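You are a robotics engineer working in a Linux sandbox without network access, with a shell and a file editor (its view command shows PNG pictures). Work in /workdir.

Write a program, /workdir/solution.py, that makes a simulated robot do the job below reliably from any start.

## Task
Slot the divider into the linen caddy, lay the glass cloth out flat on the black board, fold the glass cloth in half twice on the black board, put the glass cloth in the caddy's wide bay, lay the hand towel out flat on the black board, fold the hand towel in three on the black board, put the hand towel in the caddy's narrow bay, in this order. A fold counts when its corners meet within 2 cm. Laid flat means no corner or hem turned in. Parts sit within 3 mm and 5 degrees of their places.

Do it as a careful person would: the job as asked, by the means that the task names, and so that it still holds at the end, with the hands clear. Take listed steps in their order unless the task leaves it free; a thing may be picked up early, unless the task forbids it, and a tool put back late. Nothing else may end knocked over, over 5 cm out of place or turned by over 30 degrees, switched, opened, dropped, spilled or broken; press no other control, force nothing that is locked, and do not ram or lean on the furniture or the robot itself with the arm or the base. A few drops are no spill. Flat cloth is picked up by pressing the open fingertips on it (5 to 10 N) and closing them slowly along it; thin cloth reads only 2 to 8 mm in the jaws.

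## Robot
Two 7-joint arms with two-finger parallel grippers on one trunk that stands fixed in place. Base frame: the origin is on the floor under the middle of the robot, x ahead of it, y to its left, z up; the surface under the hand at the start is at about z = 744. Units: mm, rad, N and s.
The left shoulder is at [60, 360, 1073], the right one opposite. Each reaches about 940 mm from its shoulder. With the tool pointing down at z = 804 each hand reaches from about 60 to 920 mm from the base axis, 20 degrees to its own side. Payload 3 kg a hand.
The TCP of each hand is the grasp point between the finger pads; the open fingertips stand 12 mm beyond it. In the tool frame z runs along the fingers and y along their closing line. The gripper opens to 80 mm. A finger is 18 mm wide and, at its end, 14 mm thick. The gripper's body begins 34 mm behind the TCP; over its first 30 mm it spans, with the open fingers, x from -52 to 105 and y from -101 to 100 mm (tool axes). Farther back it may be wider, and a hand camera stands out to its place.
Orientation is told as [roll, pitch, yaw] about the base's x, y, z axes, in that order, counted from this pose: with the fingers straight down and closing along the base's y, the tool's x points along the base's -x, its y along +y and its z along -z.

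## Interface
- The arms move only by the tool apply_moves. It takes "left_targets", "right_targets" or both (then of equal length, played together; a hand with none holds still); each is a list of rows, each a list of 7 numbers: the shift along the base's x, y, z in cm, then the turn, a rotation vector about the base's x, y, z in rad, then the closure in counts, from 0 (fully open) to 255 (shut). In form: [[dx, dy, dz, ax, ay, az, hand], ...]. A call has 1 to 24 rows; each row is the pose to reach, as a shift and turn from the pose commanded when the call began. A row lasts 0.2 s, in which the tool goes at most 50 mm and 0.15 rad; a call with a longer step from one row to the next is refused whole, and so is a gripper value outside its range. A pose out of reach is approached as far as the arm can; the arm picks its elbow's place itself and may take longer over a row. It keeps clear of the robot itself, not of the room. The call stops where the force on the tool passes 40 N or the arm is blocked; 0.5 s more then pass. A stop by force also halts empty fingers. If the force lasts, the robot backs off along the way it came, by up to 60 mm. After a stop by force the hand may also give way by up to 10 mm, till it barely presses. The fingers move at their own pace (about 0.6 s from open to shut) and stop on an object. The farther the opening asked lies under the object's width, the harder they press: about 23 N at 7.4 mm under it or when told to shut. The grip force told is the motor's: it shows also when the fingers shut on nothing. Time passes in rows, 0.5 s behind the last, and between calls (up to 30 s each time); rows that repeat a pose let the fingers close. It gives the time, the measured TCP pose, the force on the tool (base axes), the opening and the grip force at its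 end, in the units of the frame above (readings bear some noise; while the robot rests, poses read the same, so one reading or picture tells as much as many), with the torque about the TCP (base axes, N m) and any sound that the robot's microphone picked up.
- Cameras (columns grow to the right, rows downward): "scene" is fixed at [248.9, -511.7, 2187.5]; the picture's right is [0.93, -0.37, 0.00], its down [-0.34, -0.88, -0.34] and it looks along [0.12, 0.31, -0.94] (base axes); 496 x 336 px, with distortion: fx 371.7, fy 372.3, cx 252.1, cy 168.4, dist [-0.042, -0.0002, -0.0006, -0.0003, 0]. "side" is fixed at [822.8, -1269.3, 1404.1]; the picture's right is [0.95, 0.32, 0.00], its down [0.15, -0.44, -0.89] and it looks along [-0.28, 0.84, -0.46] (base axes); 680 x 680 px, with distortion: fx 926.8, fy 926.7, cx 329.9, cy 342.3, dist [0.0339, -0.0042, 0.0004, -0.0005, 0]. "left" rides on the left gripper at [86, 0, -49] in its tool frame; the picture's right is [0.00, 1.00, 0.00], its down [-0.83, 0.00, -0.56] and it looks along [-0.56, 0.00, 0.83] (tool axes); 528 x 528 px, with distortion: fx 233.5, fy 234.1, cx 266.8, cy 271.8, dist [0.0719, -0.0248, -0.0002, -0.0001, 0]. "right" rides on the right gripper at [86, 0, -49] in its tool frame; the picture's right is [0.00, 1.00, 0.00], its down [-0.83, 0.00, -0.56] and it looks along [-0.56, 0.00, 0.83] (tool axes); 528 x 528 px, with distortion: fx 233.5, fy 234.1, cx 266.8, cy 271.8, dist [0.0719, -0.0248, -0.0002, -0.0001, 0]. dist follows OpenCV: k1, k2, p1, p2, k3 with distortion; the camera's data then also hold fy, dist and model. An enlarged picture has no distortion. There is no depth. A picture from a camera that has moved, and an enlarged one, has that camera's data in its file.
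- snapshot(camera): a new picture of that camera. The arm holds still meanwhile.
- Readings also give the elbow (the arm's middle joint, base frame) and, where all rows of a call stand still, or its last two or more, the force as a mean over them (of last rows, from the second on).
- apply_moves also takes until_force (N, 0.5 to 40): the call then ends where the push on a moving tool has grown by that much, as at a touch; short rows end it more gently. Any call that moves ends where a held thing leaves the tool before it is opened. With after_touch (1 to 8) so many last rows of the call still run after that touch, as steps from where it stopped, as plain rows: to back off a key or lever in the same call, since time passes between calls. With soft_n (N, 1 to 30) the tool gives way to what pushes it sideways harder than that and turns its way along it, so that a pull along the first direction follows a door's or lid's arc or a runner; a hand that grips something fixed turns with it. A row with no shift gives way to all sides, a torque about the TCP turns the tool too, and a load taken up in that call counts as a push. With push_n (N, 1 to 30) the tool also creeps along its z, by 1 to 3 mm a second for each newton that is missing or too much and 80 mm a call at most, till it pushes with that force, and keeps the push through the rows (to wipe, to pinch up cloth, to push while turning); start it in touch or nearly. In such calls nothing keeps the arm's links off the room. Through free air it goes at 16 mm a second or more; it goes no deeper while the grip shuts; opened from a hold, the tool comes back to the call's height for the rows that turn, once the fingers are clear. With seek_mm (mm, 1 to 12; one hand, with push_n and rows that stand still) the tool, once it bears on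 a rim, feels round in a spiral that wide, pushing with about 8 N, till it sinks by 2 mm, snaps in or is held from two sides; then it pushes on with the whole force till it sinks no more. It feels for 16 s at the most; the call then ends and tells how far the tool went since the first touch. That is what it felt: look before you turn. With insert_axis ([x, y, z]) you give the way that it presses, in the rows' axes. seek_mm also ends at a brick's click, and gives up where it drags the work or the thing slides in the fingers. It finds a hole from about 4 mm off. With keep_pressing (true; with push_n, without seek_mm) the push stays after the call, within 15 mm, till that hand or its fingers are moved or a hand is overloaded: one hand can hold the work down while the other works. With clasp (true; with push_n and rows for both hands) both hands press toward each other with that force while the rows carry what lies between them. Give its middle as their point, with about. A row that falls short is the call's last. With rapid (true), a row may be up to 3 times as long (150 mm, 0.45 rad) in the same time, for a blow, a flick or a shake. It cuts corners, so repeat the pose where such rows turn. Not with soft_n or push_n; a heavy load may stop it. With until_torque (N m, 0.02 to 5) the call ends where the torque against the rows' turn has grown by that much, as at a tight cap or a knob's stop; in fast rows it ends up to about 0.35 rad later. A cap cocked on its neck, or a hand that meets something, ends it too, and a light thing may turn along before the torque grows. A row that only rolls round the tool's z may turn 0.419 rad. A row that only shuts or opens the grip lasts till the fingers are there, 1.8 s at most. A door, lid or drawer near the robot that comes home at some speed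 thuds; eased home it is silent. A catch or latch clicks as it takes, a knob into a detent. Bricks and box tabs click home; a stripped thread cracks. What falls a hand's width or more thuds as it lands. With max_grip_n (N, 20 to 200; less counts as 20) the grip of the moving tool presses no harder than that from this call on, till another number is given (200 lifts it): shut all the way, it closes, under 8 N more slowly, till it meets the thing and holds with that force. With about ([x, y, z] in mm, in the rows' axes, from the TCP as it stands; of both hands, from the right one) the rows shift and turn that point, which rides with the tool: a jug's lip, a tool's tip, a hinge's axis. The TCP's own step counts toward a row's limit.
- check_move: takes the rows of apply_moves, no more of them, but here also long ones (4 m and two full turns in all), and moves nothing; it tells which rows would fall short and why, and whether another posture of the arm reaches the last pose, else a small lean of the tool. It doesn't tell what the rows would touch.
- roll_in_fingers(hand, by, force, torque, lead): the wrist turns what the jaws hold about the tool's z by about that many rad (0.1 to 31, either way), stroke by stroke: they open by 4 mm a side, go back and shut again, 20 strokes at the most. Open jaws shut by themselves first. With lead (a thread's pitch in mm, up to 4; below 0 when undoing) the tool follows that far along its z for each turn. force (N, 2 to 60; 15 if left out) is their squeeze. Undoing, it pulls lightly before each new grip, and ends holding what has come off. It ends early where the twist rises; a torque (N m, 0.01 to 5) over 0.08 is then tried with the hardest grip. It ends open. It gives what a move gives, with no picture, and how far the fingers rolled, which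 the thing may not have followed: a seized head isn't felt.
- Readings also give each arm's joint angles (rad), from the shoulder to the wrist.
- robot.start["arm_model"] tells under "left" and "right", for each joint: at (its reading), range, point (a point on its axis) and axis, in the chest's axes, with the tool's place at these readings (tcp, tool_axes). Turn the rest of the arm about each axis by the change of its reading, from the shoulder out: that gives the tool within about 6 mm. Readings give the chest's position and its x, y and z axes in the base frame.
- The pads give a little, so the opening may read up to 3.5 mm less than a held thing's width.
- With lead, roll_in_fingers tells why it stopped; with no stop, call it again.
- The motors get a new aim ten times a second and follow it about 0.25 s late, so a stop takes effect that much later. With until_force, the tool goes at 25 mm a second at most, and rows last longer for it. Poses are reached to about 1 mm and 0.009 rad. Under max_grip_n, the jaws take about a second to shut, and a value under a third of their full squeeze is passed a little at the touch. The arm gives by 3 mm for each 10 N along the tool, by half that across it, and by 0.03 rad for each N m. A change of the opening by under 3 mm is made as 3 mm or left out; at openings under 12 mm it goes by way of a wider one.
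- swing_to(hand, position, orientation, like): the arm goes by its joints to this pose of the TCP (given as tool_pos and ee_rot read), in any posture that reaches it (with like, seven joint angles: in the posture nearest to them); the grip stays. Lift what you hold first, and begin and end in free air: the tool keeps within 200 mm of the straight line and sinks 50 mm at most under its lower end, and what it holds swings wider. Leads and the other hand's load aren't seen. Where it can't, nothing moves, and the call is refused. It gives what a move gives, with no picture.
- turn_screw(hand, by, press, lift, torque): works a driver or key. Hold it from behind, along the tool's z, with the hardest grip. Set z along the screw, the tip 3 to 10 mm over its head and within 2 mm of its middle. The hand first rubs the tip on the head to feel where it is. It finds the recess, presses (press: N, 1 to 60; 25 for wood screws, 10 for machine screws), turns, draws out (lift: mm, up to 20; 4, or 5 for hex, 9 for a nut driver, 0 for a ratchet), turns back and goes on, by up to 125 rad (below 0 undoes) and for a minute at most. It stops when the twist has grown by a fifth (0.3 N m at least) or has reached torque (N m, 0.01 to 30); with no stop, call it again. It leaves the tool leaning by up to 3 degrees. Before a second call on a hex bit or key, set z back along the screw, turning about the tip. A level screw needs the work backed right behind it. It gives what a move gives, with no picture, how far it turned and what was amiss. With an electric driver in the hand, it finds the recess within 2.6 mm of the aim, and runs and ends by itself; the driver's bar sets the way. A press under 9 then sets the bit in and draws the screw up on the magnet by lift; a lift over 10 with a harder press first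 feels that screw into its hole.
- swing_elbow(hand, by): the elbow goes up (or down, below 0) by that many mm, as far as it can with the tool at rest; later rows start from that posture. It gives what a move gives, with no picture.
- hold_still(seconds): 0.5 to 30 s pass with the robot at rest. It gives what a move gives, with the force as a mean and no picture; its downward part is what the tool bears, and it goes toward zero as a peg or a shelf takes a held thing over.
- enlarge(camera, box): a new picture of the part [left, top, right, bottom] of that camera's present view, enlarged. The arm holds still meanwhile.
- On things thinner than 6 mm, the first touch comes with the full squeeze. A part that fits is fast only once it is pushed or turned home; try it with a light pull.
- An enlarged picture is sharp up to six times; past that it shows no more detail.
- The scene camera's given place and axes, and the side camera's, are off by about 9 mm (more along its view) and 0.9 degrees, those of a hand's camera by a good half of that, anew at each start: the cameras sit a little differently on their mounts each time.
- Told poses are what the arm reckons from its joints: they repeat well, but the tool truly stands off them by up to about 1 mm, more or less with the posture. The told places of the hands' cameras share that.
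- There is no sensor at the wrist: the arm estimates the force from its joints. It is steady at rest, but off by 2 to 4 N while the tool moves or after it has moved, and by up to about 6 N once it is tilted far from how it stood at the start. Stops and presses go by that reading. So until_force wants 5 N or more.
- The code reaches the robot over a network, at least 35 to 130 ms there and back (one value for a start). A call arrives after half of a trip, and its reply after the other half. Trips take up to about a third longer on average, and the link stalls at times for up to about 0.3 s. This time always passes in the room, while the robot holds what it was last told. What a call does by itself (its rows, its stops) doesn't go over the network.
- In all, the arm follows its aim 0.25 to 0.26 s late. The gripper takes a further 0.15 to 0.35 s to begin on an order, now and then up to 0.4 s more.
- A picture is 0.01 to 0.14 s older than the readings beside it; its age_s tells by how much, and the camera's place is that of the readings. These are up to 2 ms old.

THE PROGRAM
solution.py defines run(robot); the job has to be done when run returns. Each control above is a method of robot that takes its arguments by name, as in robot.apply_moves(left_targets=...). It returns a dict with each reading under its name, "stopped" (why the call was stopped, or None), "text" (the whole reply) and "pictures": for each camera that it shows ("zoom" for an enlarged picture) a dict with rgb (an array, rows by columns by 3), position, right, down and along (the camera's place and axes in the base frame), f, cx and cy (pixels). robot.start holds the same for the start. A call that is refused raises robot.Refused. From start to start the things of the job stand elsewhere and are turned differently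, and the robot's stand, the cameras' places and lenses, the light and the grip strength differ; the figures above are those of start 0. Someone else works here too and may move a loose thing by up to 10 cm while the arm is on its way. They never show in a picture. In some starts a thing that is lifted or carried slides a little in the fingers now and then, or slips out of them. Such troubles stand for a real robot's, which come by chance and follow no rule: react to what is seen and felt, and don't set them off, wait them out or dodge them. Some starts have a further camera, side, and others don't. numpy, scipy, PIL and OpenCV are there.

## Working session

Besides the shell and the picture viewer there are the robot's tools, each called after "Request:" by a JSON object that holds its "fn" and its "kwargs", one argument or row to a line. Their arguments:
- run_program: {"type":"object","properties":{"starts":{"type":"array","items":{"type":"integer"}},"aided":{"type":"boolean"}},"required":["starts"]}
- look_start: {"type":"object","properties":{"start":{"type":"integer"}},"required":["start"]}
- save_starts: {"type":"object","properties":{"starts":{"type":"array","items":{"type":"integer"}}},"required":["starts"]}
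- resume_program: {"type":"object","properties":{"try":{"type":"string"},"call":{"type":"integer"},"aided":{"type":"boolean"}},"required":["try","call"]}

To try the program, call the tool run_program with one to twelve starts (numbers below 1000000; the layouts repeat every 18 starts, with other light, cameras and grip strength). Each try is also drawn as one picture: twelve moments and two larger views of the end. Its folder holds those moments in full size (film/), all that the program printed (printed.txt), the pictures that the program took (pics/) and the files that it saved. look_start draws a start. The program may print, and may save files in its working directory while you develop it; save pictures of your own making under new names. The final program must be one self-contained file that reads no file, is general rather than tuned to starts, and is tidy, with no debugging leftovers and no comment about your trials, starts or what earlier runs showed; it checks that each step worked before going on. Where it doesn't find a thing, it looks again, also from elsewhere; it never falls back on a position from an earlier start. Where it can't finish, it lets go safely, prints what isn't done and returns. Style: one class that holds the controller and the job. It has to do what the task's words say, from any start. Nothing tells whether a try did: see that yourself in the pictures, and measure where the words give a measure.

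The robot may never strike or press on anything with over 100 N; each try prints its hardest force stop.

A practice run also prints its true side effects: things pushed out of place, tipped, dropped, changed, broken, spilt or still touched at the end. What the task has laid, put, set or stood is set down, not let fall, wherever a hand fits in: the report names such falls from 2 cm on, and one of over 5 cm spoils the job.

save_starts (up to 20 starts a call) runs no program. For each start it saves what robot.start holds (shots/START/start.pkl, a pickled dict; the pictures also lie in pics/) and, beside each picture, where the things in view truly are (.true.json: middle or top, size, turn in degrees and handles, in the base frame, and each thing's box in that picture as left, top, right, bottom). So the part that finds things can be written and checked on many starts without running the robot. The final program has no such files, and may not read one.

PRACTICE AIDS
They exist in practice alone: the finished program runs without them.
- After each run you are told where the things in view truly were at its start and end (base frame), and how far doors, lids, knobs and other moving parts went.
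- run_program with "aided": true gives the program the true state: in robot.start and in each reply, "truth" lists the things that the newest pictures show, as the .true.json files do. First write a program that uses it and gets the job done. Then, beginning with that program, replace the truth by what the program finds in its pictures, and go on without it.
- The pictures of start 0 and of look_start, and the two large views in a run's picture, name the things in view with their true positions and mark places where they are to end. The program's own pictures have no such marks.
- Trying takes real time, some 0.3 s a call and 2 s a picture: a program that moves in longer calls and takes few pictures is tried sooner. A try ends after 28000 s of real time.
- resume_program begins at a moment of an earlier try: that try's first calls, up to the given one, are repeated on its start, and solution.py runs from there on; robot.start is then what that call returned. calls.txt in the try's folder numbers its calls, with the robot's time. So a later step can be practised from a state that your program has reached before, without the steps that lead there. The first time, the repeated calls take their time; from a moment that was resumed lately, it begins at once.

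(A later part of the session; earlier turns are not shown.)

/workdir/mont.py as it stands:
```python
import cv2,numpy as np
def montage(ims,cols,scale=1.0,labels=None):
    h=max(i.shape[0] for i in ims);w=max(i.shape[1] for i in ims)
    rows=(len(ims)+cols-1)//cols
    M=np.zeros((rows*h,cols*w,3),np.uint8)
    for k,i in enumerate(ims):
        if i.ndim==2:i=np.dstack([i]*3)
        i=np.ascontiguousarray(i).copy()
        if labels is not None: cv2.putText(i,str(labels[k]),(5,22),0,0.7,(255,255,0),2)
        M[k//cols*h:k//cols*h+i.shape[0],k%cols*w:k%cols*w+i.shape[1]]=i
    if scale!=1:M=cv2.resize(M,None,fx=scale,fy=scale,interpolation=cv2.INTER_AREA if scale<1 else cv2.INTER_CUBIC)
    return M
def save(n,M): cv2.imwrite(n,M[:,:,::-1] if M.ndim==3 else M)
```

```bash
cd /workdir && cat src/f_spread.py src/i_job.py src/dev.py src/z_run.py; cat exp/e21.py; cat mk.sh v.sh
```

```text
    # ------------------------------------------------------------------ spreading

    def room(self, xy, overhang=25.0):
        """How far points are from the caddy, the other cloth and from hanging too far over the table's edge."""
        gaps = [overhang - self.table.outside(xy), self.caddy.outside(xy)]
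        return np.min(gaps + [self.heap.outside(xy)] if self.heap else gaps, axis=0)

    def strain(self, hand, xy):
        """How far points on the table lie outside the ring in which a hand works upright."""
        span = np.linalg.norm(xy - self.shoulder[hand][:2], axis=-1)
        return np.maximum(span - 760, 0) + np.maximum(305 - span, 0)

    def pair_strain(self, left, right):
        """The same for both hands at once, and how far each is in the way of the other's arm."""
        total = 0.0
        for hand, own, other in (("left", left, right), ("right", right, left)):
            arm = own - self.shoulder[hand][:2]
            wrist = own - 220 * arm / np.linalg.norm(arm, axis=-1, keepdims=True)
            total += self.strain(hand, own) + 0.5 * np.maximum(190 - np.linalg.norm(other - wrist, axis=-1), 0)
        return total

    def plan_place(self, depth, width, final):
        """Where to lay a sheet: its first side leads away from the robot, and each hand reaches its two corners.

        A final place has to be on the board; at any other, one of the sheet's ends should suit both hands.
        """
        ticks = np.linspace(-1, 1, 41) * (100 if final else 200)
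        middles = self.board.world(np.stack(np.meshgrid(ticks, ticks), -1).reshape(-1, 1, 2))
        best = None
        for turned in np.arange(-14, 17) * 0.05:
            sheet = Frame(np.zeros(2), self.board.yaw + turned, np.array([depth, width]))
            corners = middles + sheet.corners()
            grips = middles + sheet._replace(size=sheet.size - (16, 2 * HEM_INSET)).corners()
            rim = np.concatenate([corners, (corners + np.roll(corners, 1, axis=1)) / 2], axis=1)
            overhang = self.board.outside(corners)
            room = np.concatenate([self.room(rim), self.room(corners[:, ::3] - 60 * sheet.axes[0], np.inf) + 30], axis=1)
            strain = np.concatenate([self.strain("right", grips[:, :2]), self.strain("left", grips[:, 2:])], axis=1)
            cost = ((strain ** 2).sum(axis=1) / 80 + 0.3 * np.maximum(60 - room, 0).max(axis=1)
                    + 0.03 * np.linalg.norm(middles[:, 0] - self.board.middle, axis=1))
            if final:
                cost += (0.02 * np.maximum(overhang + 35, 0) ** 2 + 10 * np.maximum(overhang + 18, 0)).sum(axis=1)
                cost += 30 * abs(turned - 0.05) + 3 * np.maximum(np.abs(self.board.local(corners[:, ::3])[..., 1]) - 175, 0).sum(axis=1)
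            else:
                cost += 0.002 * (np.maximum(overhang + 25, 0) ** 2).sum(axis=1) + 2 * np.maximum(50 - room, 0).sum(axis=1)
                cost += np.min([self.pair_strain(grips[:, a], grips[:, a ^ 1]) for a in range(4)], axis=0) + 8 * abs(turned)
            if best is None or cost.min() < best[0]:
                best = cost.min(), sheet._replace(middle=middles[np.argmin(cost), 0])
        return best[1]

    def plan_trail(self, hand, length):
        """Where one hand starts and ends drawing the cloth out, so that each end comes to lie by one hand."""
        ticks = np.arange(-300, 301, 20.0)
        middles = self.board.world(np.stack(np.meshgrid(ticks, ticks), -1).reshape(-1, 1, 2))
        best = None
        for turned in np.arange(0, 8) * 0.1:
            way = SIDE[hand] * normal_of(heading(self.board.yaw + turned))
            line = middles + np.linspace(-length / 2, length / 2, 7)[:, None] * way
            start = line[:, 0] - 70 * way
            cost = (self.strain(hand, line[:, -1]) + self.strain(OTHER[hand], line[:, 0])
                    + 3 * np.maximum(np.linalg.norm(start - self.shoulder[hand][:2], axis=1) - 840, 0)
                    + np.maximum(150 - self.room(line), 0).sum(axis=1) / 2 + np.maximum(50 - self.room(start), 0)
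                    + 0.2 * np.linalg.norm(middles[:, 0] - self.board.middle, axis=1) + 20 * turned)
            k = np.argmin(cost)
            if best is None or cost[k] < best[0]:
                best = cost[k], start[k], line[k, -1]
        return best[1:]

    def set_down(self, hands, away=(0.0, 0.0)):
        """Let go; what still hangs from the hands is first taken over the board and lowered onto it."""
        if any(self.holds(h) and self.tcp(h)[2] > BOARD_Z + 80 for h in hands):
            shift = at_height(self.board.middle - np.mean([self.tcp(h)[:2] for h in hands], axis=0), 0.0)
            self.move([{h: Pose(self.tcp(h) + shift) for h in hands},
                       {h: Pose(at_height(self.tcp(h) + shift, RIM_Z - 10)) for h in hands}], 35.0)
        self.let_go(hands, away)

    def trail(self, cloth, hand):
        """Lift the cloth by the tip that a hand holds and draw it out, so that a corner trails; returns where to."""
        length = np.hypot(cloth.long, cloth.short) - 20
        start, end = self.plan_trail(hand, length)
        top, pose = BOARD_Z + length + 20, self.pose(hand)
        twist = np.clip(pose.yaw - self.bearing(hand, pose.at), -1.2, 1.2)
        points = [at_height(0.8 * pose.at[:2] + 0.2 * start, top - 100), at_height(start, top), at_height(start, top - 40),
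                  at_height(end + 0.15 * (start - end), BOARD_Z + 70), at_height(end, BOARD_Z + 22)]
        self.move([{hand: Pose(at, self.bearing(hand, at) + twist)} for at in points], 42.0)
        self.set_down([hand], 15 * unit(end - start))
        return end + unit(start - end) * length / 2

    def fetch(self, cloth, outline):
        """Take a cloth out of the caddy by the part that is farthest from its edges and the walls; returns where to."""
        hand, ring = self.hand_for(self.caddy.middle), outline.points.astype(np.float32)
        spots = [bay.world(np.array(share) * (bay.size / 2 - (75, 25))) for bay in map(self.bay, (GLASS_CLOTH, HAND_TOWEL))
                 for share in product(np.linspace(-1, 1, 7), repeat=2)]
        nips = {hand: Nip(max(spots, key=lambda xy: cv2.pointPolygonTest(ring, xy.tolist(), True)), self.caddy.axes[0], 70.0)}
        for _, poses in sorted(self.pinch_stances(nips, 10.0), key=lambda option: option[0])[:1]:
            if not self.travel(self.over(nips, poses, 90)) and self.pinch(nips, poses, 40.0, 160 * UP):
                return self.trail(cloth, hand)
        return outline.middle

    def plan_single(self, cloth, outline, tips):
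        """How one hand best takes the tip that is likeliest a corner: the tip, its nip and the pose."""
        options = [((0.4 + tip.square + 0.5 * (tip.angle < 1.3) + 0.003 * np.linalg.norm(tip.at - outline.middle))
                    * np.exp(-0.3 * tip.misses - 0.25 * cost - 0.03 * abs(poses[hand].yaw - self.bearing(hand, tip.at))
                             - 0.002 * self.strain(hand, self.board.middle)), [tip], {hand: nip}, poses)
                   for tip in tips for nip in self.nips(cloth, outline, tip) for hand in HANDS
                   for cost, poses in self.pinch_stances({hand: nip}, cloth.layer)]
        if not options:
            raise Trouble("no part of the %s can be pinched" % cloth.name)
        return max(options, key=lambda option: option[0])[1:]

    def held_stance(self, points, yaws):
        """A stance for hands that hold cloth, with yaws as near to the wanted ones as the wrists allow."""
        twists = {h: SIDE[h] * (yaws[h] - self.bearing(h, points[h])) for h in points}
        return self.stance(points, {h: yaws[h] + SIDE[h] * (np.clip(twists[h], YAW_RANGE[0] + 0.05, YAW_RANGE[1] - 0.05) - twists[h])
                                    for h in points})

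    def plan_hang(self, poses, stretch, place, thickness):
        """The stages from two pinches up till the cloth hangs free, those that lay it on a place, and their cost.

        It is laid away from the robot, and dragged a little as it touches, which turns its lowest hem out.
        """
        first = {h: fingertips(poses[h])[:2] for h in HANDS}
        centre, across = (first["left"] + first["right"]) / 2, first["left"] - first["right"]
        swing = wrap(place.yaw + np.pi / 2 - angle_of(across))
        drop, end = place.size[0] - HEM_LIP, place.size[0] / 2 - HEM_LIP
        low = HEM_FOOT + 0.7 * thickness

        def stage(middle, z, share=1.0):
            half = (np.linalg.norm(across) + share * stretch) / 2 * heading(angle_of(across) + share * swing)
            return self.held_stance({h: at_height(middle + SIDE[h] * half, BOARD_Z + z) for h in HANDS},
                                    {h: poses[h].yaw + share * swing for h in HANDS})

        for drag in (100.0, 75.0, 50.0, 30.0, 10.0):
            touch = end - drop - drag - 10
            start = place.world([(touch - 25, SIDE[h] * place.size[1] / 2) for h in HANDS])
            if (start[:, 0].min() > 215 and all(np.linalg.norm(xy - self.shoulder[h][:2]) > 240 for h, xy in zip(HANDS, start))
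                    and stage(start.mean(axis=0), drop + 30) and stage(place.world((touch, 0)), drop)):
                break
        up = [stage(centre + share * (start.mean(axis=0) - centre), rise * (drop + 30), share)
              for share, rise in ((0.0, 0.25), (0.15, 0.65), (0.4, 0.9), (0.7, 1.0), (1.0, 1.0))]
        down = [stage(place.world((x, 0)), z)
                for x, z in ((touch, drop), (touch + 45 + drag, drop - 45), (end - 40, low + 28), (end, low))]
        if not all(up + down):
            return None, None, np.inf
        wrung = max(abs(poses[h].yaw + swing - last[h].yaw) for h in HANDS for last in down)
        return up, down, 1.5 * wrung + 0.3 * abs(swing) + (100 - drag) / 200

    def plan_pair(self, cloth, outline, tips, length, place):
        """How to hang the cloth by two tips that are at most a length apart, and lay it on a place; or None."""
        choices = []
        for left, right in (tips, tips[::-1]):
            across = unit(left.at - right.at)
            if abs(wrap(angle_of(across) - np.pi / 2)) < 2.0:
                choices += [({"left": a, "right": b}, across) for a in self.nips(cloth, outline, left, -across)
                            for b in self.nips(cloth, outline, right, across)]
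        slack = np.clip(length - np.linalg.norm(tips[0].at - tips[1].at), 0, 15)
        best = None
        for nips, across in sorted(choices, key=lambda choice: sum(nip.cost for nip in choice[0].values())):
            if best and sum(nip.cost for nip in nips.values()) > best.cost - 0.3:
                break
            gathered = sum(0.3 * nip.opening * abs(nip.closing @ across) for nip in nips.values())
            for cost, poses in self.pinch_stances(nips, cloth.layer):
                if best is None or cost < best.cost:
                    up, down, awkward = self.plan_hang(poses, slack - gathered, place, cloth.layer)
                    cost += awkward + max(60 - self.arm_gap(poses), 0) / 40
                    if up and (best is None or cost < best.cost):
                        best = Hang(cost, tips, nips, poses, up, down, place)
        return best

    def hang_out(self, cloth, plan):
        """Lift the cloth by what the two hands hold and lay it down; returns where it is then."""
        self.move(plan.up)
        if all(map(self.holds, HANDS)):
            self.dbg("taut")
            self.move(plan.down, 34.0)
        holding = [h for h in HANDS if self.holds(h)]
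        if len(holding) == 1 and self.tcp(holding[0])[2] > TRAVEL_Z:
            self.move([{OTHER[holding[0]]: self.rest_pose(OTHER[holding[0]])}])
            return self.trail(cloth, holding[0])
        way, self.held = plan.place.axes[0], list(plan.place.corners()[1:3])
        where = (self.tcp("left") + self.tcp("right"))[:2] / 2 - 0.45 * plan.place.size[0] * way
        self.log("laid", plan.place, [(self.width(h), np.linalg.norm(self.pose(h).lean)) for h in HANDS])
        by_hem = all(abs(self.axes(h)[:2, 1] @ way) > 0.85 and self.width(h) < 2 * cloth.layer for h in HANDS)
        if self.tcp("left")[2] < RIM_Z and by_hem:
            self.lay_hem(way, (12.0, 4.0), 19.0, (33.0, 12.0))
        else:
            self.move([self.shifted(HANDS, at_height(10 * way, -10))])
            self.set_down(HANDS, 12 * way)
        return where if holding else None

    def flat_corners(self, cloth, outline):
        """The cloth's corners if it lies flat with all its corners and hems out, else None."""
        corners, blunt = outline.corners(self.board.yaw)
        sides = side_lengths(corners)
        errors = sides - np.roll([cloth.long, cloth.short] * 2, int(sides[0] < sides[1]))
        skew = np.linalg.norm(corners[0] - corners[2]) - np.linalg.norm(corners[1] - corners[3])
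        self.log("flat?", errors, skew, blunt, outline.strays(corners), outline.area / cloth.long / cloth.short, self.board.outside(outline.points).max())
        if (-16 < errors.min() and errors.max() < 18 and abs(skew) < 20 and blunt < 7 and outline.strays(corners) < 18
                and outline.area > 0.95 * cloth.long * cloth.short):
            return corners
        return None

    def likely_hems(self, cloth, outline, tips):
        """Pairs of tips that a whole, uncovered hem seems to join: (likelihood, the two tips, the hem's length)."""
        oblong = outline.area > 0.72 * cloth.long * cloth.short

        def corner_like(tip):
            least = 0.6 if tip.angle < 1.4 else 0.35 if tip.angle < 1.8 else 0.25 if oblong else 0.08
            return (least + (1 - least) * tip.square) * np.exp(-0.3 * tip.misses)

        for one, two in combinations(tips, 2):
            for length in (cloth.short, cloth.long):
                error = np.linalg.norm(one.at - two.at) - length
                leeway = 20 if error > 0 else 14 + 24 * (2 - one.square - two.square)
                odds = corner_like(one) * corner_like(two) * np.exp(-(error / leeway) ** 2)
                if odds > 0.02:
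                    shown = trace_edge(outline.view, one.at, two.at, BOARD_Z + cloth.layer, 8)[1]
                    odds *= np.exp(-np.sum(~shown) / 6)
                    if odds > (0.02 if oblong else 0.1):
                        yield odds, (one, two), length

    def best_hang(self, cloth, outline, pairs):
        """The most promising way to hang the cloth, of pairs as likely_hems gives them; or None."""
        places, best = {}, (0.0, None)
        for odds, tips, length in sorted(pairs, key=lambda pair: -pair[0]):
            if odds > best[0]:
                if length not in places:
                    places[length] = self.plan_place(cloth.long if length == cloth.short else cloth.short, min(length, cloth.long + 50),
                                                     length == cloth.short)
                plan = self.plan_pair(cloth, outline, tips, length, places[length])
                self.log("option", odds, [t.at for t in tips], length, plan and plan.cost)
                if plan and odds * np.exp(-0.15 * plan.cost) > best[0]:
                    best = odds * np.exp(-0.15 * plan.cost), plan
        return best[1]

    def spread(self, cloth, near=None):
        """Lay a cloth out flat on the board, where it can be folded; returns its outline and the first fold.

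        A heap is drawn out by one tip and then stretched between its two ends, which bares a hem. Hung by the
        corners of a bare hem, the cloth falls open; the last time, that is a short hem.
        """
        shunned, trailed, most_open, stalled = [], False, 0.0, 0
        for attempt in range(self.tries):
            outline = self.find_cloth(cloth, near)
            corners = self.flat_corners(cloth, outline)
            tips = [tip._replace(misses=count_near(shunned, tip.at)) for tip in outline.tips() if self.caddy.outside(tip.at) > 15]
            if not tips or self.caddy.outside(outline.middle) < 0:
                near, trailed, most_open = self.fetch(cloth, outline), True, 0.0
                continue
            self.dbg("look", outline=outline.points, tips=[(t.at, unit(t.edges[0] + t.edges[1]), t.square) for t in tips], cloth=cloth.name)
            if corners is not None and self.board.outside(outline.points).max() < 0:
                plan = self.plan_fold(cloth, np.roll(corners, np.argmax(side_lengths(corners)), axis=0), 2)
                self.log("first fold", plan and plan.cost)
                if plan:
                    return outline, plan
            share = outline.area / (cloth.long * cloth.short)
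            stalled = 0 if share > min(1.05 * most_open, 0.8) else stalled + 1
            most_open = max(most_open, share)
            pairs = [(odds * 0.5 ** ((length == cloth.long) + sum(count_near(self.held, tip.at) for tip in pair)), pair, length)
                     for odds, pair, length in self.likely_hems(cloth, outline, tips) if stalled < 2]
            if trailed:
                ends = sorted(combinations(tips, 2), key=lambda p: -np.linalg.norm(p[0].at - p[1].at) - 25 * (p[0].square + p[1].square))
                pairs += [(odds, pair, np.hypot(cloth.long, cloth.short)) for odds, pair in zip((0.2, 0.12), ends)]
            hang = self.best_hang(cloth, outline, pairs)
            tried, nips, poses = hang[1:4] if hang else self.plan_single(cloth, outline, tips)
            self.dbg("pair", nips={h: tuple(n) for h, n in nips.items()})
            if self.travel(self.over(nips, poses, 70)) or not self.pinch(nips, poses, 4.0 if share > 0.7 else 9.0,
                                                                         (30 if hang else 100) * UP):
                shunned, near = shunned + [tip.at for tip in tried], outline.middle
            elif hang:
                shunned, near, trailed = [], self.hang_out(cloth, hang), False
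            else:
                shunned, self.held, near, trailed, most_open = [], [], self.trail(cloth, *nips), True, 0.0
        raise Trouble("the %s would not lie flat" % cloth.name)

    # ------------------------------------------------------------------ the job

    def release(self):
        """Park the empty hands, and set down whatever the others still hold."""
        holding = list(filter(self.holds, HANDS))
        for hand in set(HANDS).difference(holding):
            if self.tcp(hand)[2] < TRAVEL_Z:
                self.let_go([hand])
            if holding:
                self.move([{hand: self.rest_pose(hand)}])
        if holding:
            self.set_down(holding)

    def put_away(self, cloth, done):
        """Spread, fold and stow a cloth, beginning anew if a step has gone wrong; done counts the steps that hold."""
        near, before = None, len(done)
        for attempt in range(self.rounds):
            del done[before:]
            self.arm_room = ARM_GAP
            try:
                outline, first = self.spread(cloth, near)
                done.append("spread")
                near = outline.middle
                if self.fold(cloth, outline, first, attempt % 3 < 2):
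                    packet = self.fold_again(cloth, first.after)
                    done.append("folded")
                    self.stow(cloth, packet)
                    done.append("stowed")
                    return
            except (Trouble, self.robot.Refused) as trouble:
                self.log("TROUBLE", trouble)
                near = None
                self.release()
        raise Trouble("the %s has been tried %d times" % (cloth.name, attempt + 1))

    def work(self):
        done = []
        try:
            self.find_workplace()
            self.fit_divider()
            done.append("fitted")
            for cloth in (GLASS_CLOTH, HAND_TOWEL):
                self.heap = None
                self.put_away(cloth, done)
            self.travel({})
        except (Trouble, self.robot.Refused) as trouble:
            print("Stopped because %s. Not done: %s." % (trouble, "; ".join(STEPS[len(done):])))
            self.release()
            self.travel({})

import time, pickle, traceback, json
SX=[565.0,598.6,427.3,406.1,672.8,473.4,507.5,462.2,483.9,519.6,600.4,652.7,624.2,567.9,403.9,617.8,408.6,547.0]
np.set_printoptions(precision=1,suppress=True,linewidth=200)
CAP=[1e9]
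class Spy:
    def __init__(s,robot):
        s.r=robot;s.start=robot.start;s.Refused=robot.Refused;s.truth={};s.n=0;s.t0=time.time();s.t=robot.start.get('time_s',0);s.f=open('log.txt','w');s.g=open('texts.txt','w');s.last=robot.start;s.note(robot.start)
    def note(s,o):
        for x in o.get('truth') or []: s.truth[x['name']]=x
        if 'time_s' in o: s.t=o['time_s'];s.last=o
    def log(s,*a): print('[%d %.0f|%.0f]'%(s.n,s.t,time.time()-s.t0),*a,file=s.f,flush=True)
    def __getattr__(s,name):
        def call(**kw):
            if time.time()-s.t0>CAP[0]: raise TimeoutError
            o=getattr(s.r,name)(**kw);s.n+=1;s.note(o)
            print('#',s.n,name,{k:(v if 'targets' not in k else (len(v),np.round(v[-1],2).tolist())) for k,v in kw.items()},'\n',o['text'],file=s.g,flush=True)
            for n in('glass cloth','hand towel'):
                if n in s.truth: print('T',n,s.truth[n]['own_corners'],file=s.g,flush=True)
            if o.get('stopped'): s.log('STOPPED',o['stopped'])
            for c,p in (o.get('pictures') or {}).items():
                q=dict(p);q['rgb']=cv2.imencode('.png',p['rgb'][:,:,::-1])[1]
                pickle.dump(dict(pic=q,cam=kw.get('camera'),truth=s.truth,state={k:v for k,v in s.last.items() if k not in('pictures','truth','text','arm_model')},extra=s.extra()),open('p%04d.pkl'%s.n,'wb'))
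            return o
        return call
class Dev(LinenJob):
    def __init__(s,robot):
        spy=Spy(robot);spy.extra=lambda:{k:(tuple(v) if isinstance(v,tuple) else v) for k,v in vars(s).items() if k in('mount','board','caddy','table','slot','tint','heap')}
        if 'arm_model' not in robot.start:
            spy.start=dict(robot.hold_still(seconds=.5));spy.note(spy.start);spy.start['arm_model']={h:{'point':[[60,360*SIDE[h],0]]} for h in HANDS}
        super().__init__(spy);s.log=spy.log;s.T=spy.truth
        s.k=int(np.argmin(np.abs(np.array(SX)-spy.start['left_tool_pos'][0])))
    fine=False;more=1.;tries=7;rounds=3;leeway=40;cur='glass cloth';sidepics=()
    def dbg(s,tag,**kw):
        if tag in('tilted','opened','stroked'):
            if not s.fine:return
            s.robot.snapshot(camera='left')
        t=s.T.get(s.cur)
        s.log('DBG',tag,{k:(round(v,2) if isinstance(v,float) else v) for k,v in kw.items() if k not in('outline','tips','nips','cloth','corners')},*( (np.array(t['own_corners']).astype(int).tolist(),t['lies_open']) if t else ()))
        pickle.dump(dict(tag=tag,n=s.robot.n,truth=t,**kw),open('d%04d_%s.pkl'%(s.robot.n,tag.replace(' ','_')),'wb'))
        if tag in s.sidepics:
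            hs=[h for h in HANDS if s.opening[h]==0] or HANDS;c=np.mean([s.tcp(h) for h in hs],0)
            s.zoom(c-[0,0,(c[2]-BOARD_Z)/4],max(130,.6*(c[2]-BOARD_Z),np.linalg.norm(s.tcp(hs[0])-c)+50))
    def put_away(s,c,d): s.cur=c.name;return super().put_away(c,d)
    def restore(s):
        for k,v in CTX.items():
            if isinstance(v,tuple): v=Frame(np.array(v[0]),v[1],np.array(v[2]))
            elif isinstance(v,dict): v={a:np.array(b) for a,b in v.items()}
            setattr(s,k,v)
        s.tint=s.tint or {c:np.ones(3) for c in('left','right','scene')};s.slot=s.slot or 23.
        for h in HANDS:
            s.opening[h]=0. if s.width(h)<16 else s.width(h)
    def zoom(s,at,r=110,cam='side'):
        try:
            if not hasattr(s,'sv'): s.sv=View(s.robot.snapshot(camera=cam)['pictures'][cam])
            s.enlarged(cam,s.sv,np.array([at[:2],at[:2]]),np.array([at[2]-r*.6,at[2]+r*.3]),r)
        except Exception: pass
    def jaws(s,hs=HANDS,r=95):
        for h in hs: s.robot.enlarge(camera=h,box=[264-r,375-r,264+r,375+r])
    def own(s,n): return np.array(s.T[n]['own_corners'])
def run(robot):
    j=Exp(robot)
    try: j.main()
    except Exception: j.log('EXC',traceback.format_exc())
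    j.log('END')
def _see(s,tag,pic=True):
    if not pic: s.robot.snapshot(camera='scene')
    else:
        hs=s.watch;c=np.mean([s.tcp(h) for h in hs],0);s.zoom(at_height(c,min(c[2],790)),70 if len(hs)==1 else np.linalg.norm(s.tcp(hs[0])-c)+30)
    s.dbg('see',what=tag,at=[fingertips(s.pose(h)).round() for h in HANDS])
Dev.see=_see;Dev.watch=HANDS


def run(robot):
    LinenJob(robot).work()
VAR=0
CAP[0]=5400
class Exp(Dev):
    sidepics=();tries=9;rounds=2;leeway=80
    def fold(s,c,o,p,w):
        global PINCH_PUSH
        PINCH_PUSH=(9.5,7.)[s.k%2]
        try: return super().fold(c,o,p,w)
        finally: PINCH_PUSH=7.
    def main(s):
        s.work()
#!/bin/bash
# mk.sh exp  -> dev build ; mk.sh -> final
cd /workdir
if [ -n "$1" ]; then cat src/[a-y]*_*.py src/dev.py exp/ctx.py exp/$1.py > solution.py; else cat src/[a-z]*_*.py > solution.py; fi
python3 -m py_compile solution.py; date
#!/bin/bash
sed -i "s/^VAR=.*/VAR=$2/" exp/$1.py; ./mk.sh $1
```

```bash
cd /workdir && cat src/h_stow.py src/b2_cloth.py src/d_look.py; cat exp/e20.py exp/e27.py
```

```text
    # ------------------------------------------------------------------ stowing

    def bay(self, cloth):
        """The floor of the wide bay for the glass cloth, of the narrow one for the towel."""
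        side = np.sign(self.slot) * (-1 if cloth is GLASS_CLOTH else 1)
        inner = CADDY_SIZE / 2 - CADDY_WALL
        near, far = self.slot + side * DIVIDER_SIZE[1] / 2, side * inner[1]
        return Frame(self.caddy.world((0, (near + far) / 2)), self.caddy.yaw, np.array([2 * inner[0], abs(far - near)]))

    def laying_stages(self, hand, cloth, length, way, yaw):
        """The stages that lay a hanging packet along its bay, in about a direction; None if they are out of reach."""
        bay = self.bay(cloth).facing(angle_of(way))
        yaw, drop = yaw + wrap(bay.yaw - angle_of(way)), length - RIDGE + 10
        end = min(length / 2, bay.size[0] / 2 - 39)
        foot, low = end - drop - 10, cloth.layers * cloth.layer
        path = (foot, drop + 90), (foot, drop + 8), (foot + 55, drop - 25), (end - 20, low + 28), (end, low)
        stages = [self.stance({hand: at_height(bay.world((x, 0)), CADDY_FLOOR_Z + z)}, {hand: yaw}) for x, z in path]
        return stages if all(stages) else None

    def plan_carry(self, cloth, packet, bite=RIDGE):
        """How to take a folded cloth by an end that has only hems and lay it in its bay; None if it can't be done."""
        hand, length, options = self.hand_for(self.caddy.middle), packet.size[0], []
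        thickness = 0.7 * cloth.layers * cloth.layer
        for held in [packet] + [packet.facing(packet.yaw + np.pi)] * (cloth is HAND_TOWEL):
            nips = {hand: Nip.at_edge(held.world((length / 2, 0)), -held.axes[0], bite, thickness, 8.0)}
            for cost, poses in self.pinch_stances(nips, thickness):
                up = [self.stance({hand: at_height(held.world((x, 0)), z)}, {hand: poses[hand].yaw}) for x, z in
                      ((length / 2 - 17, BOARD_Z + 10), (length / 2 - 87, BOARD_Z + 110), (-0.25 * length, RIM_Z + length - 20))]
                for way, laps in product(np.outer((1, -1), self.caddy.axes[0]), (-1, 0, 1)):
                    swing = wrap(angle_of(way) - held.yaw) + 2 * np.pi * laps
                    down = abs(swing) < 4 and all(up) and self.laying_stages(hand, cloth, length, way, poses[hand].yaw + swing)
                    if down:
                        leans = sum(np.linalg.norm(stage[hand].lean) for stage in up + down + down[-1:] * 3)
                        options.append(Carry(cost + 0.15 * abs(swing) + leans / 2, held, nips, poses, up, way, poses[hand].yaw + swing))
        return min(options, key=lambda plan: plan.cost, default=None)

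    def take_packet(self, cloth, plan):
        """Pinch up a packet's end and lift it; False, with the packet lying as before, if too little is held."""
        (hand,), out = plan.nips, plan.packet.axes[0]
        if not self.pinch(plan.nips, plan.poses, 7.0, at_height(-16 * out, 50)):
            return False
        self.dbg("peeled", w=self.width(hand))
        if self.width(hand) > 0.5 * cloth.layers * cloth.layer:
            return True
        self.move(plan.up[:1], 20.0)
        self.open_ridge(hand, out)
        return False

    def open_ridge(self, hand, way):
        """Let go of a ridge at a packet's end: the finger at the hems stays, and the other draws the cloth back flat."""
        self.grip([hand], [0.0] * 3, push_n=3.0)
        pose, width = self.pose(hand), self.width(hand)
        self.dbg("carry", z=fingertips(pose)[2], f=self.force(hand))
        stages = [{hand: pose._replace(at=pose.at - at_height(gap / 2 * way, 0.5), opening=min(width + gap, 80.0))}
                  for gap in np.linspace(10, RIDGE, 7)]
        self.move(stages[:1] * 2)
        self.move(stages[1:])
        self.dbg("carry", z=fingertips(pose)[2], f=self.force(hand))
        self.move([self.shifted([hand], 100 * UP)])

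    def lay_packet(self, cloth, plan):
        """Carry the packet over its bay, follow the caddy if that has been moved, and lay the packet down."""
        (hand,), length = plan.nips, plan.packet.size[0]
        stages = self.laying_stages(hand, cloth, length, plan.way, plan.yaw)
        self.move(plan.up[1:], 30.0)
        for _ in range(3):
            self.move(stages[:1], 30.0)
            if not self.holds(hand):
                raise Trouble("the %s has slipped" % cloth.name)
            view = self.picture(hand)
            caddy, support = fit_box(view, self.caddy, (110.0, 40.0, 10.0, 4.0), CADDY_LOOKS)
            self.dbg("carry", w=self.width(hand), shift=caddy.middle - self.caddy.middle, support=support.tolist())
            if support.max(axis=1).min() < 8 or np.abs(caddy.corners() - self.caddy.corners()).max() < 9:
                break
            self.caddy = caddy
            stages = self.laying_stages(hand, cloth, length, plan.way, plan.yaw) or stages
        self.go(stages[1:], 20.0)
        self.open_ridge(hand, plan.way)

    def check_stowed(self, cloth, packet):
        """Make sure that the packet lies within its bay and has kept its shape."""
        self.find_caddy()
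        bay = self.bay(cloth)
        outline = Outline.find(self.look_along(self.hand_for(bay.middle), bay), cloth, self.table, self.caddy, cloth.layers)
        self.dbg("stowed", over=outline and bay.outside(outline.points).max(), size=outline and Frame.around(outline.points, bay.yaw).size, was=packet.size, area=outline and outline.area / packet.size.prod())
        if outline is None or bay.outside(outline.points).max() > 16 or not 0.85 < outline.area / packet.size.prod() < 1.2:
            raise Trouble("the %s doesn't lie folded in its bay" % cloth.name)

    def stow(self, cloth, packet):
        """Put a folded cloth into its bay; how much of its end is taken changes from one try to the next."""
        size = packet.size
        for attempt, more in enumerate((2, 10, 6) * 3):
            self.find_caddy()
            outline, corners = self.measure(cloth, packet._replace(size=size).facing(packet.yaw + np.pi / 2), cloth.layers)
            packet = Frame.through(corners).facing(packet.yaw)
            plan = self.plan_carry(cloth, packet, RIDGE + more)
            if plan is None or self.board.outside(corners).max() > -5:
                toward = self.board.world(np.clip(self.board.local(self.caddy.middle), (0, -60), 60))
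                packet = self.shove(cloth, packet, cloth.layers, toward, lambda goal: self.plan_carry(cloth, goal))
            elif self.approach(cloth, outline, plan, attempt % 3 < 2) and self.take_packet(cloth, plan):
                self.lay_packet(cloth, plan)
                return self.check_stowed(cloth, packet)
        raise Trouble("the folded %s can't be taken up whole" % cloth.name)

def prism_mask(view, frame, low, high):
    """The pixels that a box with this footprint covers."""
    rim = np.vstack([points for _, _, points, _ in frame_sides(frame, 15.0, 0.0)])
    pixels = np.vstack([view.pixels(rim, z) for z in (low, high)])
    hull = cv2.convexHull(np.clip(pixels, -20000, 20000).round().astype(np.int32))
    return cv2.fillConvexPoly(np.zeros(view.size[::-1], np.uint8), hull, 1) > 0


def cloth_likeness(rgb, cloth):
    """For each pixel, above 0 where it has the cloth's colours; the table's green is taken to read 100."""
    red, green, blue = np.moveaxis(rgb, -1, 0)
    if cloth is HAND_TOWEL:
        return (blue - np.maximum(red, green)) / (blue + 12) - 0.2
    scarlet = (red - green - 2 * np.abs(green - blue)) / (red + 12)
    pale = np.minimum((red + green) / 200 - 0.92, 3 * (0.24 - np.ptp(rgb, axis=-1) / (rgb.max(axis=-1) + 1)))
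    pale = np.minimum(pale, 3 * (0.12 - greenness(rgb)))
    return np.maximum(np.maximum(scarlet - 0.25, pale), np.minimum(red / 100 - 0.9, scarlet))


def cloth_shade(rgb, cloth):
    """A shade that drops sharply from the cloth to the board, in light and in shadow."""
    if cloth is HAND_TOWEL:
        return 1.5 * cloth_likeness(rgb, cloth)
    return np.log(rgb[..., 0] + 8) + 1.5 * np.maximum(redness(rgb) - 0.1, 0)


def hem_seen(view, cloth, board, expected, outward, lines, reach=90.0):
    """How far beyond a point the cloth's outermost edge lies, on those of some lines beside it that show one."""
    ticks = np.arange(-reach, reach + 1)
    grid = expected[:2] + ticks[:, None, None] * outward + lines
    colours = cv2.blur(view.colours(grid, expected[2]), (3, 2))
    seen = view.shows(grid, expected[2]) & (board.outside(grid) < 18)
    shade = cloth_shade(colours, cloth)
    inner, outer = np.minimum(shade[2:-6], shade[:-8]), np.maximum(shade[6:-2], shade[8:])
    edges = (inner > np.maximum(outer + 0.17, 0)) & seen[:-8] & seen[8:] & ~is_green(colours[:-8])
    return [ticks[np.flatnonzero(line)[-1] + 2] for line in edges.T if line.any()]


def corner_seen(view, cloth, board, expected, ways):
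    """How far a corner of the cloth lies from a point, in the two directions that lead out of the cloth; nan if unseen."""
    def edge(outward, along, lines):
        found = hem_seen(view, cloth, board, expected, outward, np.outer(lines, along))
        return np.median(found) if len(found) > 5 else np.nan

    ahead = edge(*ways, np.arange(-50.0, 0.0))
    return np.array([ahead, np.nan if np.isnan(ahead) else edge(*ways[::-1], ahead + np.arange(-20.0, -4.0))])


def trace_edge(view, start, end, z, slack):
    """Follow the plainest edge that leads from within slack of one place to within slack of another.

    Returns its points, 3 mm apart, and for each whether an edge shows there.
    """
    along = unit(end - start)
    runs, offsets = np.arange(0, np.linalg.norm(end - start)), np.arange(-45.0, 46.0)
    grid = start + runs[:, None, None] * along + offsets[:, None] * normal_of(along)
    slope = np.abs(ndimage.gaussian_filter(np.log(view.colours(grid, z)[..., 2] + 8), (2.0, 1.0), order=(0, 1)))[::3]
    cost = -np.minimum(slope / 0.03, 1) - 0.3 * np.minimum(slope / 0.2, 1)
    cost[[0, -1]] += 1000 * (np.abs(offsets) > slack)
    total, steps = cost[0], []
    for row in cost[1:]:
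        options = np.stack([np.r_[np.inf, total[:-1]] + 0.12, total, np.r_[total[1:], np.inf] + 0.12])
        steps.append(options.argmin(axis=0) - 1)
        total = options.min(axis=0) + row
    path = [int(np.argmin(total))]
    for step in steps[::-1]:
        path.append(path[-1] + step[path[-1]])
    cells = np.arange(len(path)), path[::-1]
    return grid[::3][cells], slope[cells] > 0.018


class Outline:
    """The outline of a lying cloth, anticlockwise in steps of 1 mm."""

    def __init__(self, view, pixels, z, whole):
        points = view.on_level(pixels, z)
        area = cv2.contourArea(points.astype(np.float32), oriented=True)
        loop = np.vstack([points, points[:1]])[::1 if area > 0 else -1]
        run = np.concatenate([[0], np.cumsum(np.linalg.norm(np.diff(loop, axis=0), axis=1))])
        self.points = np.stack([np.interp(np.arange(0, run[-1]), run, loop[:, k]) for k in (0, 1)], -1)
        self.view, self.z, self.area, self.whole = view, z, abs(area), whole
        moments = cv2.moments(self.points.astype(np.float32))
        self.middle = np.array([moments["m10"], moments["m01"]]) / moments["m00"]

    @staticmethod
    def find(view, cloth, table, caddy, layers=1):
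        """The cloth's outline on the table or in the caddy; None if the view doesn't show it."""
        likeness = cloth_likeness(cv2.GaussianBlur(view.rgb, (0, 0), 0.7), cloth)
        allowed = prism_mask(view, table._replace(size=table.size - 10), TABLE_Z, TABLE_Z)
        likeness -= 0.18 * (cloth is GLASS_CLOTH) * prism_mask(view, caddy._replace(size=caddy.size + 10), TABLE_Z, RIM_Z)
        height, width = allowed.shape
        last_row = min(view.centre[1] + view.last_row * view.focal[1], height)
        allowed[int(last_row):] = False
        likeness = cv2.resize(np.where(allowed, likeness, -0.3).astype(np.float32), None, fx=2, fy=2)
        mask = largest(opened(ndimage.binary_fill_holes(closed(opened(likeness > 0, 1), 3)), 2))
        if mask.sum() < 300:
            return None
        contour = max(cv2.findContours(mask.astype(np.uint8), cv2.RETR_EXTERNAL, cv2.CHAIN_APPROX_NONE)[0], key=len)
        pixels = ndimage.gaussian_filter1d(contour[:, 0] / 2 - 0.25, 1.5, axis=0, mode="wrap")
        whole = bool(np.all((pixels > 2) & (pixels < (width - 3, last_row - 3))))
        outline = Outline(view, pixels, BOARD_Z + 0.85 * loft(cloth, layers), whole)
        return outline if outline.area > 5000 else None

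    def edges_shown(self, view, cloth):
        """For each point of the outline that is in another view, whether the cloth ends near it there too."""
        along = np.roll(self.points, -8, axis=0) - np.roll(self.points, 8, axis=0)
        grid = self.points[:, None] + np.array([[0.7], [-0.7]]) * normal_of(along.T).T[:, None]
        colours = cv2.blur(view.colours(grid, self.z), (1, 9))
        inner, outer = cloth_shade(colours, cloth).T
        return ((inner > outer + 0.17) & ~is_green(colours[:, 0]))[view.shows(grid, self.z).all(axis=1)]

    def edge(self, index, way, length):
        """The line that fits the outline on one side of a point: a point, its direction, the worst misfit."""
        part = self.points[(index + way * np.arange(length // 5, length)) % len(self.points)]
        middle = part.mean(axis=0)
        along = np.linalg.svd(part - middle, full_matrices=False)[2][0]
        along = along * np.sign(along @ (part[-1] - part[0]))
        return middle, along, float(np.abs((part - middle) @ normal_of(along)).max())

    def wedge(self, index, length):
        """The wedge of two lines at a point: its apex, directions, angle and how far the outline falls short of it."""
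        (first, one, rough_one), (second, two, rough_two) = self.edge(index, -1, length), self.edge(index, 1, length)
        angle = float(np.arccos(np.clip(one @ two, -1, 1)))
        if not 0.7 < angle < 2.3:
            return self.points[index], (one, two), angle, np.inf
        apex = first + one * np.linalg.solve(np.array([one, -two]).T, second - first)[0]
        return apex, (one, two), angle, max(np.linalg.norm(self.points - apex, axis=1).min(), 1.5 * rough_one, 1.5 * rough_two)

    def tips(self):
        """The outline's points; an open corner is sharp and square, between straight hems."""
        def bend(span):
            back, ahead = self.points - np.roll(self.points, span, 0), np.roll(self.points, -span, 0) - self.points
            return wrap(np.arctan2(*ahead.T[::-1]) - np.arctan2(*back.T[::-1]))

        sharp = bend(6) + bend(14) + bend(30)
        tips = []
        for index in np.flatnonzero((sharp == ndimage.maximum_filter1d(sharp, 51, mode="wrap")) & (sharp > 1.8)):
            apex, edges, angle, blunt = self.wedge(index, 28)
            wide = [unit(self.points[(index + way * 50) % len(self.points)] - self.points[index]) for way in (-1, 1)]
            spread = float(np.arccos(np.clip(wide[0] @ wide[1], -1, 1)))
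            square = float(np.exp(-((angle - np.pi / 2) / 0.3) ** 2 - ((spread - np.pi / 2) / 0.3) ** 2
                                  - (max(blunt - 1.8, 0) / 1.5) ** 2))
            tips.append(Tip(apex, edges, spread, square) if square > 0.4 else Tip(self.points[index], wide, spread, square))
        return tips

    def span(self, xy, way, reach=60):
        """From where to where the cloth extends along a line through a point in it, over a finger's width."""
        offsets = self.points - xy
        along = (offsets @ way)[(np.abs(offsets @ normal_of(way)) < 10) & (np.abs(offsets @ way) < reach)]
        if (along < 0).sum() < 16 or (along > 0).sum() < 16:
            return -reach, reach
        return along.min(), along.max()

    def corners(self, yaw):
        """The four corners of a roughly oblong cloth, in the order of a Frame's, and how blunt the worst is."""
        frame = Frame.around(self.points, yaw)
        corners, worst = [], 0.0
        for way in Frame(np.zeros(2), frame.yaw, np.ones(2)).corners():
            index = int(np.argmax(self.points @ way))
            apex = self.wedge(index, 55)[0]
            blunt = np.linalg.norm(self.points - apex, axis=1).min()
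            corners.append(apex if blunt < 25 else self.points[index])
            worst = max(worst, blunt)
        return np.array(corners), float(worst)

    def strays(self, corners):
        """How far the outline strays from the straight lines between corners."""
        ring = corners.astype(np.float32)
        return max(abs(cv2.pointPolygonTest(ring, (float(x), float(y)), True)) for x, y in self.points[::4])


def side_lengths(corners):
    return np.linalg.norm(np.roll(corners, -1, axis=0) - corners, axis=1)

    # ------------------------------------------------------------------ looking

    def picture(self, camera):
        """A new view, its colours scaled so that the board is neutral and the table's green reads 100."""
        view = View(self.robot.snapshot(camera=camera)["pictures"][camera], self.mount.get(camera), self.tint.get(camera, 1.0))
        if self.tint:
            rgb = view.rgb
            top = is_green(cv2.blur(rgb, (5, 5))) & prism_mask(view, self.table, TABLE_Z, TABLE_Z)
            if top.sum() > 200:
                view.gain = view.gain * 100 / np.percentile(rgb[top][:, 1], 60)
        return view

    def enlarged(self, camera, view, points, z, margin):
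        """A closer view of the part of a view that holds these points."""
        pixels = np.vstack([view.pixels(points + margin * heading(a), z) for a in np.arange(8) * np.pi / 4])
        box = np.concatenate([np.clip(pixels.min(axis=0), 0, view.size), np.clip(pixels.max(axis=0), 0, view.size)])
        reply = self.robot.enlarge(camera=camera, box=[int(v) for v in box])
        return View(reply["pictures"]["zoom"], self.mount.get(camera), view.gain)

    def view_pose(self, hand, target, height, twists=(0.0, 0.5, -0.5)):
        """A pose from which a hand's camera looks down on a place, and how far it has to stand off."""
        bearing = self.bearing(hand, target)
        for back in (0, -40, 40, -80, 80, -120, 120, -160, 160, 200, 240, 280, 320, 360, 400, 450, 500, 600):
            for tilt in (0.35, 0.2, 0.05):
                for yaw in bearing - SIDE[hand] * np.array(twists):
                    eye = target - heading(yaw) * height * np.tan(0.37 - tilt) - heading(bearing) * back
                    aside = back * np.cos(yaw - bearing) / height
                    pose = self.camera_pose(hand, at_height(eye, BOARD_Z + height), yaw, tilt - 0.8 * np.arctan(aside))
                    if self.reaches(hand, pose):
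                        return pose, float(np.linalg.norm(eye - target))
        raise Trouble("no view of a place from the %s hand" % hand)

    def look(self, hand, target, height, twists=(0.0, 0.5, -0.5)):
        self.travel({hand: self.view_pose(hand, target, height, twists)[0]})
        return self.picture(hand)

    def overview(self):
        self.travel({})
        return self.picture("scene")

    def find_workplace(self):
        """Find table, board and caddy, and true up the hand cameras on the board's edges."""
        scene = self.overview()
        self.table, rough, self.caddy = survey(scene)
        for hand, place in (("right", (550, -350)), ("right", (550, -650)), ("left", (550, 100))):
            if rough is None or self.caddy is None:
                table, board, caddy = survey(self.look(hand, np.array(place), 560))
                self.table, rough, self.caddy = self.table or table, rough or board, self.caddy or caddy
        if rough is None or self.caddy is None:
            raise Trouble("the board or the caddy isn't seen")
        shots = [(hand, self.robot.start["pictures"][hand]) for hand in HANDS]
        for hand, offset, height, twist in (("left", (0, 0), 430, 0.0), ("left", (-170, 170), 230, 1.2),
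                                            ("left", (60, 190), 260, -1.0), ("right", (0, 0), 430, 0.0),
                                            ("right", (-170, 130), 220, 1.4), ("right", (170, -170), 220, 2.4),
                                            ("right", (170, -170), 220, -1.2)):
            shots.append((hand, self.look(hand, rough.world(offset), height, (twist,)).picture))
        self.tint = {hand: tint_of([View(p, self.mount[hand]) for h, p in shots if h == hand], rough) for hand in HANDS}
        self.tint["scene"] = tint_of([scene], rough)
        self.board, self.mount, misfit = calibrate(shots, rough, self.mount, self.tint)
        self.log("calibrated", self.board, misfit, self.tint)
        if misfit > 1:
            raise Trouble("the board's edges aren't seen clearly")
        shift = self.board.corners()[2] - rough.corners()[2]
        self.table = self.table._replace(middle=self.table.middle + shift, yaw=self.board.yaw)
        self.caddy = self.squared(self.caddy._replace(middle=self.caddy.middle + shift))

    @staticmethod
    def squared(caddy):
        """A rough footprint of the caddy with its true size, the first side along the slot."""
        return caddy.facing(caddy.yaw + np.pi / 2 * np.argmin(caddy.size))._replace(size=CADDY_SIZE)

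    def level(self, xy, margin=0.0):
        """The height of what lies under the highest of some points."""
        return BOARD_Z if np.min(self.board.outside(xy)) < margin else TABLE_Z

    def hand_for(self, xy):
        return min(HANDS, key=lambda hand: np.linalg.norm(xy - self.shoulder[hand][:2]))

    def above(self, hand, frame, z, yaw=None):
        """The pose over a thing's middle with the jaws across its first side, as near to a yaw as can be."""
        yaw = self.bearing(hand, frame.middle) - 0.5 * SIDE[hand] if yaw is None else yaw
        at = at_height(frame.middle, z)
        return Pose(at, min(self.yaws(hand, at, frame.yaw), key=lambda y: abs(y - yaw)), 80.0, self.lean_for(hand, at))

    def look_along(self, hand, frame):
        """A view from over a thing's first axis that shows both its ends."""
        pose = self.above(hand, frame, RIM_Z + 270)
        at = pose.at - at_height(50 * heading(pose.yaw), 0.0)
        self.travel({hand: pose._replace(at=at, lean=self.lean_for(hand, at))})
        return self.picture(hand)

    def find_caddy(self):
        """Measure the caddy from straight above; returns the view."""
        for attempt in range(5):
            view = self.look_along(self.hand_for(self.caddy.middle), self.caddy)
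            caddy, support = fit_box(view, self.caddy, (110.0, 40.0, 10.0, 4.0), CADDY_LOOKS)
            self.log("caddy", caddy, support.tolist())
            moved = np.linalg.norm(caddy.middle - self.caddy.middle)
            if support.max(axis=1).min() >= 10:
                self.caddy = caddy
                if moved < 25 and (support.min() >= 6 or attempt > 1):
                    return view
            else:
                self.caddy = self.squared(survey(self.overview())[2] or self.caddy)
        raise Trouble("the caddy isn't seen clearly")

    def find_cloth(self, cloth, near=None, height=470.0, layers=1):
        """The cloth's outline, seen from above by a hand; it is sought near a place first, then everywhere."""
        places = [near, None] + [self.table.world((x, y)) for y in (450, 0, -450) for x in (-120, 120)]
        for place in places[near is None:]:
            if place is None:
                rough = Outline.find(self.overview(), cloth, self.table, self.caddy)
                if rough is None:
                    continue
                place = rough.middle
            for rise in (0.0, 50.0, 90.0):
                hand = min(HANDS, key=lambda h: self.view_pose(h, place, height + rise)[1]
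                           + 0.05 * np.linalg.norm(place - self.shoulder[h][:2]))
                view = self.look(hand, place, height + rise)
                outline = Outline.find(view, cloth, self.table, self.caddy, layers)
                other = Outline.find(view, HAND_TOWEL, self.table, self.caddy) if cloth is GLASS_CLOTH else None
                if other and (other.whole or self.heap is None):
                    self.heap = Frame.around(other.points)
                if outline is None:
                    break
                place = Frame.around(outline.points).middle
                if outline.whole:
                    close = self.enlarged(hand, view, outline.points, BOARD_Z, 25.0)
                    self.untwist()
                    return Outline.find(close, cloth, self.table, self.caddy, layers) or outline
        raise Trouble("the %s isn't seen" % cloth.name)
VAR=10
class Exp(Dev):
    sidepics=();tries=1;rounds=1;leeway=80;fine=False
    def stow(s,c,p): s.measure(c,p.facing(p.yaw+np.pi/2),c.layers)
    def main(s):
        s.restore();c=(GLASS_CLOTH,HAND_TOWEL)[VAR//10];s.cur=c.name
        if VAR//10: s.heap=None
        s.put_away(c,[])
VAR=0
class Exp(Dev):
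    sidepics=();tries=1;rounds=1;leeway=800
    def dbg(s,tag,**k):
        if tag in('fold down','opened','stroked'): s.jaws(['left'],130)
        super().dbg(tag,**k)
    def main(s):
        s.restore();c=GLASS_CLOTH;s.robot.snapshot(camera='scene');own=s.own(c.name)[:,:2]
        e=unit(own[0]+own[3]-own[1]-own[2]);e=normal_of(e);e*=-np.sign(e[1]);fr=Frame(own.mean(0)-105*e,angle_of(e),np.array([213.,312]))
        p=s.fold_again(c,fr);s.measure(c,p.facing(p.yaw+np.pi/2),4)
```

```bash
cd /workdir && ./l.sh '080*' zzz 220 | head -40; cat l.sh; cat off.py | head -40; ls runs | tail -12
```

```text
[6 294|10] DBG measured {layers: 2,size: [213.,312.],errors: [-0.6,0.1,2.9,8.2],blunt: 1.31,strays: 2.52} [[660,-384,753],[365,-340,755],[351,-345,745],[664,-381,747]] 0.51
[6 294|10] second fold 1.27
[10 301|27] slid [ 544.8 -262.7 746.3] [-0.4 1.7 4.7]
[16 305|40] DBG measured {layers: 2,size: [213.,312.],errors: [-0.6,1.3,2.2,6. ],blunt: 1.45,strays: 2.87} [[659,-387,752],[362,-340,755],[349,-345,745],[663,-383,747]] 0.51
[16 305|40] second fold 1.29
[19 309|46] DBG pair {shown: 1.0,count: 774} [[659,-387,752],[362,-340,755],[349,-345,745],[663,-383,747]] 0.51
[22 314|67] pinched [left,True,2.30,2.4,42.0,8.9,right,True,2.60,2.1,41.9,8.3]
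[23 315|71] STOPPED stopped in row 1 left hand: the arm was blocked arm near the other arm; the commanded pose is now the measured one
[23 315|71] lifted [2.4,2.1]
[24 316|75] STOPPED stopped in row 1 left hand: the arm was blocked arm near the other arm; the commanded pose is now the measured one
[25 316|76] DBG behind {hand: left,shade: [-0.37,-0.24,-0.17,0.17],w: 2.4,f: 42.0} [[645,-379,749],[364,-333,760],[336,-330,745],[651,-375,747]] 0.48
[26 316|78] DBG behind {hand: right,shade: [-1.07,-0.66,-0.5,0.1],w: 2.1,f: 42.3} [[645,-379,749],[364,-333,760],[336,-330,745],[651,-375,747]] 0.48
[27 317|82] STOPPED stopped in row 1 left hand: the arm was blocked arm near the other arm; the commanded pose is now the measured one
[29 317|85] DBG fold top {seen: [[nan,nan],[nan,nan]]} [[645,-379,749],[364,-333,760],[336,-330,746],[651,-375,747]] 0.48
[32 320|103] DBG fold top {seen: [[nan,nan],[nan,nan]]} [[647,-379,750],[384,-335,771],[340,-328,746],[651,-375,747]] 0.47
[34 325|142] DBG fold down {way: [ 1. ,-0.1],w: [2.4,2.1]} [[681,-446,750],[604,-364,785],[492,-245,750],[687,-444,747]] 0.35
[45 335|183] DBG measured {layers: 4,size: [157.8,215.8],errors: [ 75.3,-2.3,34.8,-13.5],blunt: 4.87,strays: 59.31} [[676,-450,750],[626,-357,747],[517,-203,746],[682,-449,747]] 0.37
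[45 335|183] END
#!/bin/bash
cat runs/$1/log.txt | sed -E 's/np.float64//g; s/array//g; s/([0-9]\.[0-9]{2})[0-9]+/\1/g; s/[()]//g; s/ +/ /g; s/, /,/g' | tr -d "'" | grep -vE "${2:-first fold}" | cut -c1-${3:-220}
import glob,pickle,os,sys,time
import numpy as np,cv2
from mont import *
np.set_printoptions(precision=2,suppress=True,linewidth=200)
for f in sorted(glob.glob('/workdir/src/[a-y]*_*.py')): pass
_src=''.join(open(f).read() for f in sorted(glob.glob('/workdir/src/[a-y]*_*.py')))
open('/tmp/core_src.py','w').write(_src)
exec(compile(_src,'/tmp/core_src.py','exec'))
def load(f):
    d=pickle.load(open(f,'rb'));d['pic']['rgb']=np.ascontiguousarray(cv2.imdecode(d['pic']['rgb'],1)[:,:,::-1]);d['file']=f;return d
def loadrun(r): return [load(f) for f in sorted(glob.glob(r+'/p*.pkl'))]
069_start27
070_start27
071_start27
072_start27
073_start27
074_start27
075_start27
076_start27
077_start27
078_start27
079_start19
080_start27
```

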